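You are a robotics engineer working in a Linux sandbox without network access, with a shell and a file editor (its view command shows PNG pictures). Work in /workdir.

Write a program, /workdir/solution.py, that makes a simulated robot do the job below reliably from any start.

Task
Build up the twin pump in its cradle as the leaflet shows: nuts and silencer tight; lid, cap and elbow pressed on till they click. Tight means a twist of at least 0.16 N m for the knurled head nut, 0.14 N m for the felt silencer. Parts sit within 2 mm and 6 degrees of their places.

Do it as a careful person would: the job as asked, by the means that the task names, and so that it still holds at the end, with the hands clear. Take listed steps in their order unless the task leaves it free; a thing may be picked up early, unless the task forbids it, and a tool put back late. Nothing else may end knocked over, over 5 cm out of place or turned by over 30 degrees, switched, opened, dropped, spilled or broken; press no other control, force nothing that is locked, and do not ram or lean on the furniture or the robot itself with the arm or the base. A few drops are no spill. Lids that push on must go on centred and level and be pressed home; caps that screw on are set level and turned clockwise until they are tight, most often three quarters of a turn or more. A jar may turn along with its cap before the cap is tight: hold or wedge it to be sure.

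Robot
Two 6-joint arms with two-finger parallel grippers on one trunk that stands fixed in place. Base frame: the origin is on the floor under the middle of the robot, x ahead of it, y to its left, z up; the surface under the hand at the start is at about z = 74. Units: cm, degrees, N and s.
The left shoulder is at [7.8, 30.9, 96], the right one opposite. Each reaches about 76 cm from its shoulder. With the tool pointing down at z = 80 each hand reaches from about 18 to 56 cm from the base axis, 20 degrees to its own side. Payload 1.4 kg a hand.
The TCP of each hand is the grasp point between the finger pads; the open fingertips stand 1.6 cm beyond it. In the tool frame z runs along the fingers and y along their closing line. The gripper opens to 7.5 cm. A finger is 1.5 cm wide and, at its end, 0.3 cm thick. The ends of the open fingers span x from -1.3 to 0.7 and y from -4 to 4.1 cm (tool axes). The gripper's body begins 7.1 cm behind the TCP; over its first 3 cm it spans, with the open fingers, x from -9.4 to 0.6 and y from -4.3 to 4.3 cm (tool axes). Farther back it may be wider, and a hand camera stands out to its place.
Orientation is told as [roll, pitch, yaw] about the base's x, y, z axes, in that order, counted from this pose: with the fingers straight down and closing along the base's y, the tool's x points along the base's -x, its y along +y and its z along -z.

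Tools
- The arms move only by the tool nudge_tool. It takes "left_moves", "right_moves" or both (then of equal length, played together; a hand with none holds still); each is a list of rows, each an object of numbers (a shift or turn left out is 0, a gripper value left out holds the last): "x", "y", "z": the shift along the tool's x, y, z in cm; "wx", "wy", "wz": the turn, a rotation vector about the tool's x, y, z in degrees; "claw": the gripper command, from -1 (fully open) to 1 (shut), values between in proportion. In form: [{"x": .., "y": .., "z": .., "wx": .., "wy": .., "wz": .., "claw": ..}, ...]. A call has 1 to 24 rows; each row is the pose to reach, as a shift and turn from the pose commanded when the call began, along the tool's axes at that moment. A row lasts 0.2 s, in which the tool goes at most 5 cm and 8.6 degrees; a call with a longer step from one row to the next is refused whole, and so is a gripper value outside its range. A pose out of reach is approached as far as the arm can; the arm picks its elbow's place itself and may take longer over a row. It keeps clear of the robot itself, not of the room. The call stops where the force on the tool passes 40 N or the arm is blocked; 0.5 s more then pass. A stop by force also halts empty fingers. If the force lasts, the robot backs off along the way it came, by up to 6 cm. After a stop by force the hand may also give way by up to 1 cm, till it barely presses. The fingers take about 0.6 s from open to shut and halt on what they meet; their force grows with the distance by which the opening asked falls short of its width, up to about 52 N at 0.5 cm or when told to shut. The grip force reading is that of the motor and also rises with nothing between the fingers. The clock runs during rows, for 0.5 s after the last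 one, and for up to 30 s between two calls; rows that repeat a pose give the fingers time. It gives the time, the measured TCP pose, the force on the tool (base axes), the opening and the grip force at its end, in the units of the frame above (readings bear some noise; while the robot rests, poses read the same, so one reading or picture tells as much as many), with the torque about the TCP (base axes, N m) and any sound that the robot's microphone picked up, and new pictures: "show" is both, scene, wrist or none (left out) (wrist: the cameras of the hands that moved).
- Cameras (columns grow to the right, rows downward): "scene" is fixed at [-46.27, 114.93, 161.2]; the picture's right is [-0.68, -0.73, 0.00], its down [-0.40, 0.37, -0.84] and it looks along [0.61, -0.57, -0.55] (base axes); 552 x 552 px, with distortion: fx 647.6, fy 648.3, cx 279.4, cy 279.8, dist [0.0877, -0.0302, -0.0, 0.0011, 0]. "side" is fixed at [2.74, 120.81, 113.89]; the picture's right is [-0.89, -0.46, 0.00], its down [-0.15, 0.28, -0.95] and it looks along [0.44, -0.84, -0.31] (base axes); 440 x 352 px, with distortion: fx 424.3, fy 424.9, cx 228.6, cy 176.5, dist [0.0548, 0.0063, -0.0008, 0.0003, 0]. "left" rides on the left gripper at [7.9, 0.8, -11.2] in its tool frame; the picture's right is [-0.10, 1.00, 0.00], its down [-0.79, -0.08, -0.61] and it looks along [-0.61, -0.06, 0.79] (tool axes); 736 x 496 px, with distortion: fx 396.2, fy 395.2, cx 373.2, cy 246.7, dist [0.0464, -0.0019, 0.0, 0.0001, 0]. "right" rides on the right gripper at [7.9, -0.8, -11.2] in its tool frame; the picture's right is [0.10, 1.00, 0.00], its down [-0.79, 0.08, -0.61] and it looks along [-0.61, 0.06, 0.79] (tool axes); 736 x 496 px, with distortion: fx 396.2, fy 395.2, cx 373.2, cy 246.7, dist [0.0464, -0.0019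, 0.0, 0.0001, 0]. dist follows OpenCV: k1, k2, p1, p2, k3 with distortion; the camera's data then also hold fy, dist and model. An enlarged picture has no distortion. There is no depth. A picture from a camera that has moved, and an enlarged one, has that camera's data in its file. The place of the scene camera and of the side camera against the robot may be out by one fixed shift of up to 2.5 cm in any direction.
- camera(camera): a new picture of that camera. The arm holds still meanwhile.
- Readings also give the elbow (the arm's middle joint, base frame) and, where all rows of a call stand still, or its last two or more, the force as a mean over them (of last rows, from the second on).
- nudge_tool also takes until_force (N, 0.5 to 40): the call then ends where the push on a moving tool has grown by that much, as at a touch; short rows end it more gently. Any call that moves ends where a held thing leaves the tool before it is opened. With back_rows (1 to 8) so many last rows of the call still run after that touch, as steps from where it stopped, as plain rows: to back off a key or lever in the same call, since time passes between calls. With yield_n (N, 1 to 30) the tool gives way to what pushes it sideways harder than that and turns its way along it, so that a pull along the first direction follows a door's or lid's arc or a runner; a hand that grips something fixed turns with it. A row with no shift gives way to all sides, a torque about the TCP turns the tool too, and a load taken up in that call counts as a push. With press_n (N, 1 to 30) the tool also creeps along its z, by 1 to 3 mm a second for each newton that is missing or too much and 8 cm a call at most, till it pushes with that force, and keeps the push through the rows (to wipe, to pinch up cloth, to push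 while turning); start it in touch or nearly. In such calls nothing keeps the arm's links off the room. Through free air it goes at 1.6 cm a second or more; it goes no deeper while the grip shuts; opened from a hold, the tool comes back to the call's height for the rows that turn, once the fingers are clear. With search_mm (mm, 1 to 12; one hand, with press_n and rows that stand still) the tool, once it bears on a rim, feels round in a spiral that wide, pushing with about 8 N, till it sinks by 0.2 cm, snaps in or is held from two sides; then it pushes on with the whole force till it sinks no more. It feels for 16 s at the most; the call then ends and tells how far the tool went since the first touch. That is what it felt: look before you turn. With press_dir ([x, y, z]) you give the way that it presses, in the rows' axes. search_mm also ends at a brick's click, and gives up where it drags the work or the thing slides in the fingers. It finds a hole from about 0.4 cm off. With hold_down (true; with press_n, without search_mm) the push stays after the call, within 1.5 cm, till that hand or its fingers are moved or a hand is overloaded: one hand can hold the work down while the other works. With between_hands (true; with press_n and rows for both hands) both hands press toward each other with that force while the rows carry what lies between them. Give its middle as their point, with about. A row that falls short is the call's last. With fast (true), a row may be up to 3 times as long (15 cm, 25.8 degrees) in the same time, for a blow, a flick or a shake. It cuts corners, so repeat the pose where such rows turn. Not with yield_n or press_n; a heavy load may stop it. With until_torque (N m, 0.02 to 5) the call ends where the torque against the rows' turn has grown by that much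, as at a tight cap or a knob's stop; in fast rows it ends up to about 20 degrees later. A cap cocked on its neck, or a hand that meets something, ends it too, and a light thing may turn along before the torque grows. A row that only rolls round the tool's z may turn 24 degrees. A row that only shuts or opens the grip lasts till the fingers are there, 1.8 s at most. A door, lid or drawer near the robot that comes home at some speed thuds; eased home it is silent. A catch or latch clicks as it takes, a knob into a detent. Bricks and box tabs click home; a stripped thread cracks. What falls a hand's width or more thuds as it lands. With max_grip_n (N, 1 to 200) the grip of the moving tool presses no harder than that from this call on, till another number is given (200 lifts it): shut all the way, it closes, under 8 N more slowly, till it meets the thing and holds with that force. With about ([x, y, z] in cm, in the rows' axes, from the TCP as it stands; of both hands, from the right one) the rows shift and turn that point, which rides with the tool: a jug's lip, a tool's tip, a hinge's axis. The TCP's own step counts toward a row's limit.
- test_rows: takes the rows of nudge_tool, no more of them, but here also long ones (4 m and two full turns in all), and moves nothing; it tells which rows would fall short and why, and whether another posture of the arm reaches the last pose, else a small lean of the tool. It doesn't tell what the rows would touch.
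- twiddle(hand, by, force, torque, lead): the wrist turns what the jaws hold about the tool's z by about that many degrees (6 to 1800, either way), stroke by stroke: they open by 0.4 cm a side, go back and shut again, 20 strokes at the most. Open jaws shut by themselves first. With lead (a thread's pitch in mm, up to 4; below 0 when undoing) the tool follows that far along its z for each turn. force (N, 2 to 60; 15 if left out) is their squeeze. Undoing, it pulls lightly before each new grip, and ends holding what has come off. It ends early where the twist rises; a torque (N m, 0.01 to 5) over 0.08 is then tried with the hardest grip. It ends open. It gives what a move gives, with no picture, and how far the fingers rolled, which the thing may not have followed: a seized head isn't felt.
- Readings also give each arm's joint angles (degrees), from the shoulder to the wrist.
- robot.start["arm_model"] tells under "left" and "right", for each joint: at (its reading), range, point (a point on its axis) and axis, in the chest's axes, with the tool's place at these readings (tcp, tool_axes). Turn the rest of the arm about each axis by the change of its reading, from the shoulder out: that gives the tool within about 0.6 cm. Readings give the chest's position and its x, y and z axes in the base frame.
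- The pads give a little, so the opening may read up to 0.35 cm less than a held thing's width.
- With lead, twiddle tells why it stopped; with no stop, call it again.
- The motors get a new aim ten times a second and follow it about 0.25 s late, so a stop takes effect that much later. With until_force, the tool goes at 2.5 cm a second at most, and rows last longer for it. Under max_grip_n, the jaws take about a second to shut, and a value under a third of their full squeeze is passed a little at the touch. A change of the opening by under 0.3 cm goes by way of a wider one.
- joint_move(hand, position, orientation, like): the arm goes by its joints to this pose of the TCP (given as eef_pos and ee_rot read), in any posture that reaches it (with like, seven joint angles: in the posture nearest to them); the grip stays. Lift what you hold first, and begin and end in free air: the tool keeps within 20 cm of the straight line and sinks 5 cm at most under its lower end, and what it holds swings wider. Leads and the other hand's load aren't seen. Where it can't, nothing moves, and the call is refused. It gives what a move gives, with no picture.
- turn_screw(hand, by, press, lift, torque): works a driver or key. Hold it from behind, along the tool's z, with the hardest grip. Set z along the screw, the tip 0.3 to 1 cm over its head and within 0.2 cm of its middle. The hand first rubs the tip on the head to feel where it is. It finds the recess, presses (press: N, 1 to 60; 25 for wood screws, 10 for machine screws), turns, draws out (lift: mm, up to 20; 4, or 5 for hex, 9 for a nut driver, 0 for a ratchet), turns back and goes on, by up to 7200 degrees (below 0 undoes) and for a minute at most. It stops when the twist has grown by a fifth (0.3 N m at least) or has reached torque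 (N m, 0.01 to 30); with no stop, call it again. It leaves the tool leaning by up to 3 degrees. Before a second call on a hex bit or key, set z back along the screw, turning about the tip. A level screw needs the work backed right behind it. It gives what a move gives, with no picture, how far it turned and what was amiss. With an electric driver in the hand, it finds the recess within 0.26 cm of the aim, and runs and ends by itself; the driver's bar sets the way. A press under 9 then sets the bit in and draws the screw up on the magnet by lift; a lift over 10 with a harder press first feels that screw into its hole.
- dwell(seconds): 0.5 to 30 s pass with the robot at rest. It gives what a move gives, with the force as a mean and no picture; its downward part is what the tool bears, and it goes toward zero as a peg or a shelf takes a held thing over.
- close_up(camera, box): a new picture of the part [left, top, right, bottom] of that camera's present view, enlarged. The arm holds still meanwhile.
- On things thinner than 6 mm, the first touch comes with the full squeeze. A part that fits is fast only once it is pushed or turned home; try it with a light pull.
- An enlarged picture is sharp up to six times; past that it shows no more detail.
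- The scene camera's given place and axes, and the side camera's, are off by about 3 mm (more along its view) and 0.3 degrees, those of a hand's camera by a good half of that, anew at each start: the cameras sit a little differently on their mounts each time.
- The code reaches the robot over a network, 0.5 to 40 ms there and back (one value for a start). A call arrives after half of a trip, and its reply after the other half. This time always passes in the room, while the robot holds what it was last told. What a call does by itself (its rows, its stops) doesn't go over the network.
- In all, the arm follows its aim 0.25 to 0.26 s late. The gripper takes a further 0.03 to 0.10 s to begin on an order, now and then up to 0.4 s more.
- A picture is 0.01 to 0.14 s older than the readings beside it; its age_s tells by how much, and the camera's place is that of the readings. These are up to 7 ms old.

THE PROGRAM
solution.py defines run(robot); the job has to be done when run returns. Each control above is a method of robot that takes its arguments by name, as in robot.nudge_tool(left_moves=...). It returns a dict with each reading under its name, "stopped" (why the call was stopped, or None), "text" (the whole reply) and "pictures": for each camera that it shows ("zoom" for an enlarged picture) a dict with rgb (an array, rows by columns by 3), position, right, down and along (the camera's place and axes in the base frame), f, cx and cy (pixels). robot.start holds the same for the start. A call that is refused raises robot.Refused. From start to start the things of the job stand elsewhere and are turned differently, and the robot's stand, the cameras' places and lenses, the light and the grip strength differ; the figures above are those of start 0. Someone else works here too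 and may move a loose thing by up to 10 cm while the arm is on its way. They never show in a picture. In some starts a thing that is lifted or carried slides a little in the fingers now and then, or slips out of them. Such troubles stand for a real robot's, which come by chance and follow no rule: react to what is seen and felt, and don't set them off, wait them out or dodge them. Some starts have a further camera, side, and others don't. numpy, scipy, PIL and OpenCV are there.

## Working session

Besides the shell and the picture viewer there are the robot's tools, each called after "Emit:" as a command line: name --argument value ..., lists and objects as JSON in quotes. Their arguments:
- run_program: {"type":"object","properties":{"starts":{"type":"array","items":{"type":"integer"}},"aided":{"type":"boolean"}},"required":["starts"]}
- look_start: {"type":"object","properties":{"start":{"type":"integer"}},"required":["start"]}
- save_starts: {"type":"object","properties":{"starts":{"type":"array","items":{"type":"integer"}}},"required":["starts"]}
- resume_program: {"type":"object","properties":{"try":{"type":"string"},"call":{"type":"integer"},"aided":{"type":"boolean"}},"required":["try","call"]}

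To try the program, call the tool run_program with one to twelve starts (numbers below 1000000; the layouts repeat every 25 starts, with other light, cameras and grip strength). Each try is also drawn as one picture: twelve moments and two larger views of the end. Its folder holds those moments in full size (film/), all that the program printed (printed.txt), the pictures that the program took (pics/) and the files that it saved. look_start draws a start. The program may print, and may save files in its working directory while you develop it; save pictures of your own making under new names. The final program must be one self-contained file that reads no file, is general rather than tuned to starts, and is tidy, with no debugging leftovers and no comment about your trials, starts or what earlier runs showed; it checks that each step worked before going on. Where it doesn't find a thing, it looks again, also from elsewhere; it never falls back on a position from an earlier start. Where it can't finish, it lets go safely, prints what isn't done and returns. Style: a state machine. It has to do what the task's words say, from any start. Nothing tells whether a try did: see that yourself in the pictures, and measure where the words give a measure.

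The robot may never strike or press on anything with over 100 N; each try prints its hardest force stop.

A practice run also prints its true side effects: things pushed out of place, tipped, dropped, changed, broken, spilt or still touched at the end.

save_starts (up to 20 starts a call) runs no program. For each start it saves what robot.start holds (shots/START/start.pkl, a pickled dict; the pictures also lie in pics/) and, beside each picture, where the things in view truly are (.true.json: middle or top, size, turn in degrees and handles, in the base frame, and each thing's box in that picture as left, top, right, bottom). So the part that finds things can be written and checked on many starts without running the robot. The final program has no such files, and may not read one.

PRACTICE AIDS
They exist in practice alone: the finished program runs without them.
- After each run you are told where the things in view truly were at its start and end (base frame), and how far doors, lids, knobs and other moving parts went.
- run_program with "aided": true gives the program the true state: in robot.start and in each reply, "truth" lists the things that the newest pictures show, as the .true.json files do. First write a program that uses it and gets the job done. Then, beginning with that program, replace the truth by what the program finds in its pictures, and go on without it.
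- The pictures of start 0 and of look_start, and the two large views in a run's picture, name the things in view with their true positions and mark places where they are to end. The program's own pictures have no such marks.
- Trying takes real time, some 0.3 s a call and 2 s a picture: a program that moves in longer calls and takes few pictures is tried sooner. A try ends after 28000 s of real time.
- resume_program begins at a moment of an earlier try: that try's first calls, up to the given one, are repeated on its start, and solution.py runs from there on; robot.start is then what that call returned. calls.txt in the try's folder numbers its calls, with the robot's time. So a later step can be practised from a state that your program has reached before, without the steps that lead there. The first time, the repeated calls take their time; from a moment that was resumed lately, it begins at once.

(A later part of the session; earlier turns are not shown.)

```bash
cd /workdir && wc -l src/*.py && cat src/a_base.py && cat src/h_job.py
```

```text
   117 src/a_base.py
   409 src/b_vision.py
   173 src/c_parts.py
   186 src/c_parts_kinds.py
   375 src/d_arm.py
    97 src/e_route.py
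   198 src/f_bench.py
   463 src/g_hand.py
   506 src/h_job.py
  2524 total
"""Builds up the twin pump in its cradle with a two-armed robot.

Lengths are in cm and angles in degrees. Poses are 4 x 4 matrices.
"""
import itertools

import cv2
import numpy as np
from scipy.sparse.csgraph import dijkstra
from scipy.spatial import ConvexHull
from scipy.spatial.transform import Rotation

cv2.setNumThreads(1)

TABLE = 74.0
BED = TABLE + 0.3
UP = np.array([0.0, 0.0, 1.0])
DOWNWARD = np.diag([-1.0, 1.0, -1.0])


# ---------------------------------------------------------------- geometry

def turn(vector):
    """Rotation matrix of a rotation vector."""
    return cv2.Rodrigues(np.radians(np.asarray(vector, float)))[0]


def turn_of(matrix):
    """Rotation vector of a rotation matrix."""
    return Rotation.from_matrix(matrix[:3, :3]).as_rotvec(degrees=True)


def pose(position=(0, 0, 0), rotation=None, yaw=0.0):
    out = np.eye(4)
    out[:3, :3] = turn([0, 0, yaw]) if rotation is None else rotation
    out[:3, 3] = position
    return out


def inverse(a):
    return pose(-a[:3, :3].T @ a[:3, 3], a[:3, :3].T)


def carry(a, points):
    return np.asarray(points, float) @ a[:3, :3].T + a[:3, 3]


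def shifted(a, shift):
    return pose(a[:3, 3] + shift, a[:3, :3])


def swung(point, vector):
    """Pose of a turn about this point."""
    return pose(point - turn(vector) @ point, turn(vector))


def between(start, goal):
    """Poses along a straight move, without its start."""
    shift, turned = goal[:3, 3] - start[:3, 3], turn_of(goal[:3, :3] @ start[:3, :3].T)
    shares = np.linspace(0, 1, int(max(norm(shift) / 0.6, norm(turned) / 3)) + 2)[1:]
    return np.array([pose(start[:3, 3] + share * shift, turn(share * turned) @ start[:3, :3]) for share in shares])


def step(six):
    """Pose of a small step: three shifts and a rotation vector."""
    return pose(six[:3], turn(six[3:]))


def step_of(a):
    return np.r_[a[:3, 3], turn_of(a)]


def adjoint(a):
    """Maps a small step in the frame that `a` describes to one in its parent frame."""
    out = np.zeros((6, 6))
    out[:3, :3] = out[3:, 3:] = a[:3, :3]
    out[:3, 3:] = np.radians(np.cross(a[:3, 3], a[:3, :3].T).T)
    return out


def spread(shift, angle):
    """Covariance of a small step."""
    return np.diag(np.r_[np.broadcast_to(shift, 3), np.broadcast_to(angle, 3)].astype(float) ** 2)


def unit(v):
    return v / np.maximum(np.linalg.norm(v, axis=-1, keepdims=True), 1e-9)


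def norm(v):
    return float(np.linalg.norm(v))


def wrap(angle, period=360.0):
    return (angle + period / 2) % period - period / 2


def heading(v):
    return float(np.degrees(np.arctan2(v[1], v[0])))


def yaw_of(a):
    return heading([a[0, 0] + a[1, 1], a[1, 0] - a[0, 1]])


def tilt_of(a):
    return float(np.degrees(np.arccos(np.clip(a[2, 2], -1, 1))))


def level_dir(angle):
    return np.array([np.cos(np.radians(angle)), np.sin(np.radians(angle)), 0.0])


def leaning(yaw, tilt):
    """Rotation of a tool that points down, turned by `yaw`, with its tips swung forward by `tilt`."""
    return turn([0, 0, yaw]) @ turn([0, -tilt, 0]) @ DOWNWARD



# ---------------------------------------------------------------- the job

class Step:
    """One part of the leaflet and its seat in the pump's frame."""

    def __init__(self, kind, x, y, z, yaw=0.0):
        self.kind, self.seat = kind, pose([x, y, z], yaw=yaw)
        self.clear = max(kind.lead + 1.5, 19.5 - z if abs(y) > 3 else 0)
        self.tilts = (0, 10, 20, 30, 40) if kind in (NUT, ELBOW, SILENCER) else (0, 10, 20)


def leaflet_steps():
    steps = [Step(CAPACITOR, 6, 0, 7.93), Step(LID, -4.5, 0, 10.1), Step(CAP, 6, 0, 13.47)]
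    for kind, z in ((SLEEVE, 10.7), (PLATE, 13.96), (REED, 14.9), (GASKET, 14.9)):
        steps += [Step(kind, 0, y, z) for y in BANKS]
    steps += [Step(BLACK_HEAD, 0, 6, 15.2), Step(SILVER_HEAD, 0, -6, 15.2, 180)]
    steps += [Step(NUT, x, y, 17.3) for y in BANKS for x in STUDS]
    return steps + [Step(ELBOW, 0, -7.2, 16.63), Step(SILENCER, 0, 7.2, 16.75), Step(PIPE, 0, 0, 16.5)]


class Plan:
    """Which hand takes which part how, where it brings it, and the state that does so."""

    def __init__(self, cost, hand, part, grasp, target, then):
        self.cost, self.hand, self.part, self.grasp, self.target, self.then = cost, hand, part, grasp, target, then


class Planner:
    """Finds ways to get a part to its seat: straight, by way of a place on the table, or after dragging it nearer."""

    TILTS = range(-30, 56, 5)

    def __init__(self, bench, fitter, step, failed=()):
        self.bench, self.fitter, self.hands, self.kind = bench, fitter, (fitter, fitter.other), step.kind
        self.failed = failed
        self.seatings = []
        seats, obstacles, assembly = self.kind.alike(step.seat), bench.obstacles(), bench.assembly()
        for grasp in self.kind.grasps(step.tilts):
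            tools = withdrawn(grasp.tool(bench.gauge.pump @ seats), 1, 0.6)
            costs = fitter.rate(tools, grasp.loose, obstacles, 20, step.clear, 0.05)
            for k, eye in enumerate((inverse(bench.gauge.pump) @ tools @ fitter.mount)[:, :3, 3]):
                if np.isfinite(costs[k]):
                    hidden = assembly.hides(eye, carry(seats[k], self.kind.hull) + (self.kind.lead + 0.5) * UP, 0.3).mean()
                    costs[k] += 8 * hidden if hidden < 0.27 else np.inf
            if self.kind.fastening == "screw":
                free = fitter.free_to_turn(grasp.hold, grasp.wide, pose(0.5 * UP) @ bench.gauge.pump @ seats, obstacles)
                room = np.cumprod([np.roll(free, k) for k in range(13)], 0).sum(0)
                costs += np.where(room > 3, 0.3 * (13 - room), np.inf)
            if np.isfinite(costs.min()):
                self.seatings.append((costs.min() + 0.04 * abs(grasp.tilt), grasp, seats[np.argmin(costs)]))

    def plan(self):
        """The best plan for any of the loose parts of the kind, or None."""
        for way in (self.direct, self.staged, self.dragged) if self.seatings else ():
            plans = [plan for part in self.bench.loose if part.kind is self.kind
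                     for plan in way(part, self.bench.obstacles(part))]
            if plans:
                return min(plans, key=lambda plan: plan.cost)
        return None

    def shunned(self, hand, part, grasp):
        """The added cost of a way that is like those which have gone wrong."""
        return 1.5 * sum(plan.hand is hand and abs(plan.grasp.tilt - grasp.tilt) < 4 and norm(plan.part.place - part.place) < 5
                         for plan in self.failed)

    def direct_costs(self, poses, obstacles):
        """For each pose of the part, the cost of seating it from there."""
        return np.min([cost + self.fitter.pick_costs(self.kind, grasp, poses, obstacles)[0]
                       for cost, grasp, _ in self.seatings], 0)

    def remoteness(self, poses):
        """How far each pose is beyond the fitter's easy reach."""
        return np.maximum(np.linalg.norm((poses[..., :3, 3] - self.fitter.chain.foot)[..., :2], axis=-1) - 42, 0)

    def direct(self, part, obstacles):
        for cost, grasp, seat in self.seatings:
            cost += self.fitter.pick_costs(self.kind, grasp, part.level[None], obstacles)[0][0]
            if np.isfinite(cost):
                yield Plan(cost + self.shunned(self.fitter, part, grasp), self.fitter, part, grasp, seat, "bring")

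    def places(self, hand, grasp, origin, obstacles):
        """Where a hand can set the part down: the poses, the way it holds the part in each, and the costs."""
        grid, free = self.bench.floor(2.0)
        room = obstacles.gaps(grid[free] + 0.5 * UP, self.kind.radius, 4.0)
        spots, room = upright_poses(grid[free], [0], TABLE)[room > 1.0], room[room > 1.0]
        far = np.linalg.norm((spots[:, :3, 3] - hand.chain.foot)[:, :2], axis=1)
        worth = room - 0.2 * self.remoteness(spots) - 0.2 * np.maximum(np.abs(far - 36 - 0.35 * grasp.tilt) - 8, 0)
        best = np.argsort(0.02 * np.linalg.norm(spots[:, :3, 3] - origin, axis=1) - worth)[:30]
        poses = upright_poses(spots[best, :3, 3], range(0, self.kind.period or 1, 20), TABLE)
        costs, ways = hand.pick_costs(self.kind, grasp, poses, obstacles)
        costs += 0.01 * np.linalg.norm(poses[:, :3, 3] - origin, axis=1)
        return (values[np.isfinite(costs)] for values in (poses, ways, costs))

    def takes(self, part, grasps, obstacles):
        """Which hands can take the part with which of these grasps, and at what cost; the best first."""
        takes = [(hand.pick_costs(self.kind, grasp, part.level[None], obstacles)[0][0] + 0.03 * abs(grasp.tilt)
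                  + self.shunned(hand, part, grasp), hand, grasp) for hand in self.hands for grasp in grasps]
        return sorted((take for take in takes if np.isfinite(take[0])), key=lambda take: take[0])

    def staged(self, part, obstacles):
        grasps, halfway = self.kind.grasps(self.TILTS), []
        takes = self.takes(part, grasps, obstacles) or self.takes(
            part, [grasp.swayed(sway) for grasp in grasps if grasp.width < 3.6 for sway in (-8, 8)], obstacles)
        for cost, hand, grasp in takes[:6]:
            poses, ways, puts = self.places(hand, grasp.swayed(0), part.place, obstacles)
            if len(poses):
                totals = cost + puts + self.direct_costs(poses, obstacles)
                if np.isfinite(totals.min()):
                    return [Plan(totals.min(), hand, part, grasp, ways[np.argmin(totals)], "stage")]
                totals = cost + puts + 0.3 * self.remoteness(poses)
                if self.remoteness(poses[np.argmin(totals)]) < self.remoteness(part.pose) - 4:
                    halfway.append(Plan(totals.min() + 10, hand, part, grasp, ways[np.argmin(totals)], "stage"))
        return halfway

    def dragged(self, part, obstacles):
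        kind = self.kind
        if part.rest or kind.rim is None:
            return
        shifts = np.array([length * level_dir(angle) for angle in range(0, 360, 15) for length in (3, 5, 7, 10)])
        track = carry(part.level, kind.bulk) + shifts[:, None, None] * np.linspace(0, 1, 8)[:, None, None]
        gaps = obstacles.gaps(track, 0.0, 2.5).min(2)
        free = (gaps > np.minimum(gaps[:, :1] - 0.1, 1.0)).all(1) & (track[:, -1, :, 0].min(1) > Bench.NEAR_EDGE + 2)
        shifts, gaps = shifts[free], gaps[free]
        if not len(shifts):
            return
        ends = upright_poses(part.place + shifts, [yaw_of(part.pose)], TABLE)
        for hand in self.hands:
            if norm((part.place - hand.chain.foot)[:2]) > 78:
                continue
            later = np.min([hand.pick_costs(kind, grasp, ends, obstacles)[0] + 0.06 * grasp.tilt
                            for grasp in kind.grasps([0, 15, 30, 40])], 0)
            far = np.linalg.norm((ends[:, :3, 3] - hand.chain.foot)[:, :2], axis=1)
            hemmed = 9 - obstacles.gaps(ends[:, :3, 3] + 10 * UP, 0.0, 9.0)
            totals = np.minimum(later, 6 + 0.3 * np.abs(far - 40) + hemmed) + 0.05 * np.linalg.norm(shifts, axis=1) - 0.5 * gaps.min(1)
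            best, shunned = np.inf, [plan.grasp for plan in self.failed if plan.hand is hand and plan.then == "drag"]
            for k in np.argsort(totals)[:40]:
                if totals[k] + 1.5 > best:
                    break
                cost, hook = hand.hook(part, shifts[k], obstacles, shunned)
                if totals[k] + cost < best:
                    best = totals[k] + cost
                    yield Plan(best, hand, part, hook, shifts[k], "drag")


class Job:
    """The state machine. Each state is a method that returns the name of the next one."""

    MOVES, TROUBLES, STROKES = 24, 8, 24
    AT_THE_SEAT = ("insert", "start_thread", "screw", "release", "check", "inspect", "retake")

    def __init__(self, robot):
        self.robot, self.mishaps = robot, (Trouble, robot.Refused, ArithmeticError, LookupError, ValueError)
        self.bench = Bench(Gauge())
        self.hands = [Hand(robot, side, self.bench) for side in ("left", "right")]
        for hand, other in zip(self.hands, self.hands[::-1]):
            hand.other = other
        self.steps = leaflet_steps()
        self.fitter = self.plan = self.broken_off = None
        self.moves, self.troubles, self.failed, self.fast = 0, 0, [], False
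        self.state = "prepare"

    def run(self):
        while self.state:
            self.advance()

    def advance(self):
        try:
            self.state = getattr(self, self.state)()
        except self.mishaps as trouble:
            print("%s: %s" % (self.state, trouble))
            self.troubles += 1
            if self.state != "recover":
                self.broken_off = self.state
            self.state = "recover" if self.troubles <= self.TROUBLES else "give_up"

    @property
    def step(self):
        return self.steps[0]

    def lacking(self):
        """The kinds of which fewer parts are known than are still needed."""
        needed, known = [step.kind for step in self.steps], [part.kind for part in self.bench.loose]
        return [kind for kind in KINDS if known.count(kind) < needed.count(kind)]

    def use(self, hand):
        hand.other.park()
        return hand

    # -- getting to know the bench

    def prepare(self):
        for hand in self.hands:
            hand.leave(0, max(100 - hand.tool[2, 3], 1))
            hand.park()
            hand.find_mount()
        return "find_pump"

    def find_pump(self):
        for view, camera in self.overviews():
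            fit = self.bench.find_pump(view, camera)
            if fit:
                self.bench.place_pump(camera @ fit.pose)
                self.bench.note_leaflet(view, self.bench.gauge.pump @ inverse(fit.pose), Shape())
                return "calibrate"
        raise Trouble("the pump is not in sight")

    def overviews(self):
        """Pictures of the table with their cameras' poses: from the fixed cameras first, then from the hands."""
        for name in ("scene", "side"):
            if name in self.robot.start["pictures"]:
                view = View(self.robot.start["pictures"][name])
                yield view, view.stated
                view = View(self.robot.camera(camera=name)["pictures"][name])
                yield view, view.stated
        for hand in self.hands:
            for joints in self.use(hand).outlooks()[:6]:
                hand.travel(joints)
                yield hand.picture(), hand.camera

    def calibrate(self):
        """Learns each arm's errors by looking at the pump from several sides."""
        pump = self.bench.gauge.pump
        self.fitter = self.hands[0 if pump[1, 3] > 0 else 1]
        marks = carry(pump, np.r_[dots(11, (4, 8), (4, 3), (0, 0)), dots(18, (3.4, 6)), dots(1, (6, 11))])
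        for hand in (self.fitter, self.fitter.other):
            postures = self.use(hand).outlooks(400)
            worth = np.sqrt(hand.sees(postures, marks, Shape(), 55.0)).sum(1)
            seen = 0
            for _ in range(7):
                joints = postures[np.argmax(worth)]
                worth *= 1 - np.exp(-(np.linalg.norm(postures - joints, axis=1) / 60) ** 2)
                hand.travel(joints)
                seen += hand.see_pump(hand.picture(), None, 4, 2500)
                if seen == 3:
                    break
            else:
                raise Trouble("the pump doesn't show to the %s hand" % hand.side)
        return "survey"

    def survey(self):
        self.search(KINDS)
        self.bench.note_fixtures()
        return "choose"

    def search(self, kinds, near=None):
        """Looks over the table with both hands till no part of these kinds is lacking."""
        grid, free = self.bench.floor(2.0)
        cells = grid[free] + UP
        need = np.ones(len(cells)) if near is None else 0.02 + (np.linalg.norm(cells - near, axis=1) < 13)
        offers = {}
        for hand in self.hands:
            postures = hand.outlooks()
            offers[hand] = postures, hand.sees(postures, cells, self.bench.blinds())
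        last = next((hand for hand in self.hands if hand is getattr(self.plan, "hand", None)), self.fitter.other)
        for _ in range(24):
            wanted = [kind for kind in self.lacking() if kind in kinds]
            if not wanted:
                return
            gains = {hand: offers[hand][1] @ need * (1 if hand is last else 0.5) for hand in self.hands}
            last = max(self.hands, key=lambda hand: gains[hand].max())
            joints, values = (offer[np.argmax(gains[last])] for offer in offers[last])
            need *= 1 - 0.95 * np.sqrt(values)
            self.use(last).travel(joints, Arm.OPEN)
            view = last.picture()
            last.see_pump(view)
            self.bench.note_leaflet(view, last.camera, last.cover())
            self.bench.scan(view, last.camera, last.cover(), self.lacking())

    # -- planning

    def choose(self):
        if not self.steps:
            return "finish"
        kind = self.step.kind
        self.plan, self.moves = None, self.moves + 1
        if self.moves > self.MOVES:
            return "give_up"
        if not any(part.kind is kind for part in self.bench.loose):
            self.search([kind])
        self.plan = Planner(self.bench, self.fitter, self.step, self.failed).plan()
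        if self.plan is None:
            self.bench.loose = [part for part in self.bench.loose if part.kind is not kind]
            self.troubles += 2
            raise Trouble("no %s can be found and taken" % kind.name)
        return "approach"

    # -- moving parts

    def approach(self):
        plan, hand, part = self.plan, self.use(self.plan.hand), self.plan.part
        if plan.then != "drag":
            part.pose = hand.pick_costs(part.kind, plan.grasp, part.level[None], self.bench.obstacles(part))[1][0]
        hand.travel(hand.joints_for(withdrawn(plan.grasp.tool(part.level), 1.5, Hand.CLEAR)), plan.grasp.wide)
        if not hand.see_part(part, 0.6):
            self.failed.append(plan)
            self.bench.loose.remove(part)
            self.search([part.kind], part.place)
            return "choose"
        return "drag" if plan.then == "drag" else "take"

    def drag(self):
        plan, before = self.plan, self.plan.part.place
        plan.hand.drag(plan.part, plan.grasp, plan.target)
        if (plan.part.place - before) @ unit(plan.target) < 0.7:
            self.failed.append(plan)
        return "choose"

    def take(self):
        self.plan.hand.pick(self.plan.part, self.plan.grasp)
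        return self.plan.then

    def stage(self):
        self.plan.hand.put(self.plan.target)
        return "choose"

    def bring(self):
        hand, seat = self.fitter, self.plan.target
        hand.travel(hand.joints_for(shifted(self.bench.gauge.pump @ seat, self.step.clear * UP) @ inverse(hand.hold)))
        view = hand.picture()
        hand.see_hold(view)
        hand.see_pump(view)
        return "insert"

    def insert(self):
        hand, seat, kind = self.fitter, self.plan.target, self.step.kind
        self.fast = False
        for _ in range(4):
            hand.settle(shifted(self.bench.gauge.pump @ seat, hand.over(seat) * UP) @ inverse(hand.hold),
                        hand.hold[:3, 3], 0.12, 0.5, 1.5, 3)
            hand.slide(shifted(self.bench.gauge.pump @ seat, (kind.lead + 0.6) * UP) @ inverse(hand.hold), 1.0)
            hand.line_up(seat, kind.lead + 0.45)
            clicks = hand.clicks
            hand.enter(seat, 0.6 if kind is GASKET else -0.6, 18 if kind.fastening == "click" else 7)
            if kind.fastening == "click":
                self.fast = hand.clicks > clicks
                if self.fast:
                    return "release"
            elif kind.fastening == "screw":
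                if hand.over(seat) < kind.lead - 0.17:
                    return "start_thread"
            elif hand.over(seat) < (0.65 if kind is GASKET else 0.3):
                return "release"
            hand.leave(9, kind.lead + 1 - hand.over(seat), 0.8)
        raise Trouble("the %s doesn't go on" % kind.name)

    def start_thread(self):
        """Turns the part into its thread before the fingers first let go of it."""
        hand, part, seat = self.fitter, self.plan.part, self.plan.target
        spot = shifted(self.bench.gauge.pump @ seat, hand.over(seat) * UP)
        yaws = hand.yaw_at(spot, hand.hold) - np.arange(0, 220, 5.0)
        free = hand.free_to_turn(hand.hold, hand.grasp.wide, upright_poses(spot[None, :3, 3], yaws, spot[2, 3]),
                                 self.bench.obstacles())
        hand.swing(spot, hand.hold, yaws[np.argmin(np.r_[True, free[3:], False]) + 1], 4.0,
                   push=hand.SCREW_PUSH, until_torque=0.3)
        height = hand.over(seat)
        hand.relax()
        hand.feel_hold()
        if height > part.kind.lead - 0.15:
            raise Trouble("the %s hasn't caught its thread" % part.kind.name)
        part.pose, hand.part = shifted(seat, hand.over(seat) * UP), None
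        hand.grip(hand.grasp.loose, 2)
        hand.grip(hand.grasp.wide)
        return "screw"

    def screw(self):
        """Runs the part down stroke by stroke till it withstands a firm twist."""
        hand, part, seat, gauge = self.fitter, self.plan.part, self.plan.target, self.bench.gauge
        grasp, begin, end = hand.stroke_plan(part.kind, gauge.pump @ seat, self.bench.obstacles())
        spot = shifted(gauge.pump @ part.pose, 0.3 * UP)
        goal = grasp.tool(pose(spot[:3, 3], yaw=np.clip(hand.yaw_at(spot, grasp.hold), end, begin)))
        if norm((goal - hand.tool)[:3, 3]) > 2:
            hand.travel(hand.joints_for(shifted(goal, (grasp.depth + 1.5) * UP)), grasp.wide)
        hand.slide(goal, 1.5)
        for _ in range(self.STROKES):
            hand.swing(shifted(gauge.pump @ part.pose, 0.3 * UP), grasp.hold, begin, 8.0)
            if not hand.see_seated(part, 50.0):
                raise Trouble("the %s doesn't show on its thread" % part.kind.name)
            height = (part.pose - seat)[2, 3]
            part.pose = shifted(seat, height * UP)
            spot = gauge.pump @ part.pose
            hand.settle(grasp.tool(pose(spot[:3, 3], yaw=begin)), hand.TIPS, 0.12, 0.1, 1.5, 4)
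            hand.grip(0.0)
            self.fast = hand.wind(spot, grasp.hold, end, 8.0 if height > 0.24 else 4.0)
            hand.relax()
            hand.grip(grasp.wide)
            if self.fast:
                hand.lift_off(part)
                return "check"
        raise Trouble("the %s doesn't get tight" % part.kind.name)

    def release(self):
        hand, part = self.fitter, self.plan.part
        part.pose, hand.part = self.plan.target, None
        hand.grip(hand.grasp.loose, 2)
        hand.lift_off(part)
        return "check"

    def check(self):
        """Looks whether the part sits as it should."""
        hand, part, seat, kind = self.fitter, self.plan.part, self.plan.target, self.step.kind
        hand.grip(min(self.plan.grasp.width + 3, Arm.OPEN))
        part.pose = seat
        if not hand.see_seated(part):
            return "inspect"
        return self.judge()

    def inspect(self):
        """Looks for the part on its seat from other sides."""
        hand, part, seat, pump = self.fitter, self.plan.part, self.plan.target, self.bench.gauge.pump
        postures = hand.outlooks()
        marks = carry(pump @ seat, part.kind.hull[part.kind.hull[:, 2] > part.kind.height / 2])
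        for joints in postures[np.argsort(-hand.sees(postures, marks, self.bench.blinds(), 30.0).sum(1))[:3]]:
            hand.travel(joints, Arm.OPEN)
            part.pose = seat
            if hand.see_seated(part):
                return self.judge()
        print("the %s is not on its seat" % part.kind.name)
        return "choose"

    def judge(self):
        """Names the state that follows on seeing the part at its seat."""
        part, kind = self.plan.part, self.step.kind
        miss = inverse(self.plan.target) @ part.pose
        placed = norm(miss[:2, 3]) < 0.3 and tilt_of(miss) < 6 and (not kind.period or abs(yaw_of(miss)) < 6)
        if kind.fastening == "screw" and placed and not self.fast:
            return "screw"
        if not placed or miss[2, 3] > 0.3 or kind.fastening and not self.fast:
            return "retake"
        self.bench.fitted.append(part)
        self.steps.pop(0)
        self.moves, self.troubles, self.failed = 0, 0, []
        return "choose"

    def retake(self):
        """Takes hold of a part that sits badly, to fit it anew."""
        hand, part, grasp, seat = self.fitter, self.plan.part, self.plan.grasp, self.plan.target
        print("the %s doesn't sit right" % part.kind.name)
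        self.troubles += 2
        if self.troubles > self.TROUBLES:
            return "give_up"
        where = self.bench.gauge.pump @ part.pose
        hand.travel(hand.joints_for(shifted(grasp.tool(where), self.step.clear * UP)), grasp.wide)
        hand.slide(shifted(grasp.tool(where), 0.5 * UP), 1.0)
        hand.seize(part, grasp, where)
        hand.leave(20, max(part.kind.lead + 1 - hand.over(seat), 0.5), 0.8)
        return "insert"

    # -- trouble and the end

    def recover(self):
        """Gets the hands clear, takes stock of what they hold, and names the state to go on with."""
        plan, dropped = self.plan, False
        for hand in self.hands:
            if hand.part and not hand.holds:
                hand.part, dropped = None, True
            hand.back_off()
        if self.broken_off in ("prepare", "find_pump", "calibrate", "survey"):
            return "find_pump" if self.broken_off == "calibrate" else self.broken_off
        if plan is None:
            return "choose"
        if plan.hand.part:
            again = plan not in self.failed and self.broken_off != "set_down"
            self.failed.append(plan)
            return plan.then if again else "set_down"
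        if self.broken_off in self.AT_THE_SEAT:
            return "inspect"
        if dropped:
            self.bench.loose.append(plan.part)
        else:
            self.failed.append(plan)
        return "choose"

    def set_down(self):
        """Puts the held part on a free place of the table."""
        hand = self.plan.hand
        _, ways, costs = Planner(self.bench, self.fitter, self.step).places(hand, hand.grasp, hand.tool[:3, 3], self.bench.obstacles())
        if not len(ways):
            raise Trouble("no place for the %s" % hand.part.kind.name)
        hand.put(ways[np.argmin(costs)])
        return "choose"

    def give_up(self):
        print("Not done: " + ", ".join(step.kind.name for step in self.steps))
        for hand in self.hands:
            try:
                if hand.holds:
                    hand.back_off()
                    self.set_down()
                hand.part = None
                hand.back_off()
                hand.park()
            except self.mishaps as trouble:
                print("the %s hand stays where it is: %s" % (hand.side, trouble))
        return None

    def finish(self):
        for hand in self.hands:
            hand.park()
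        print("The pump is built up.")
        return None


def run(robot):
    Job(robot).run()
```

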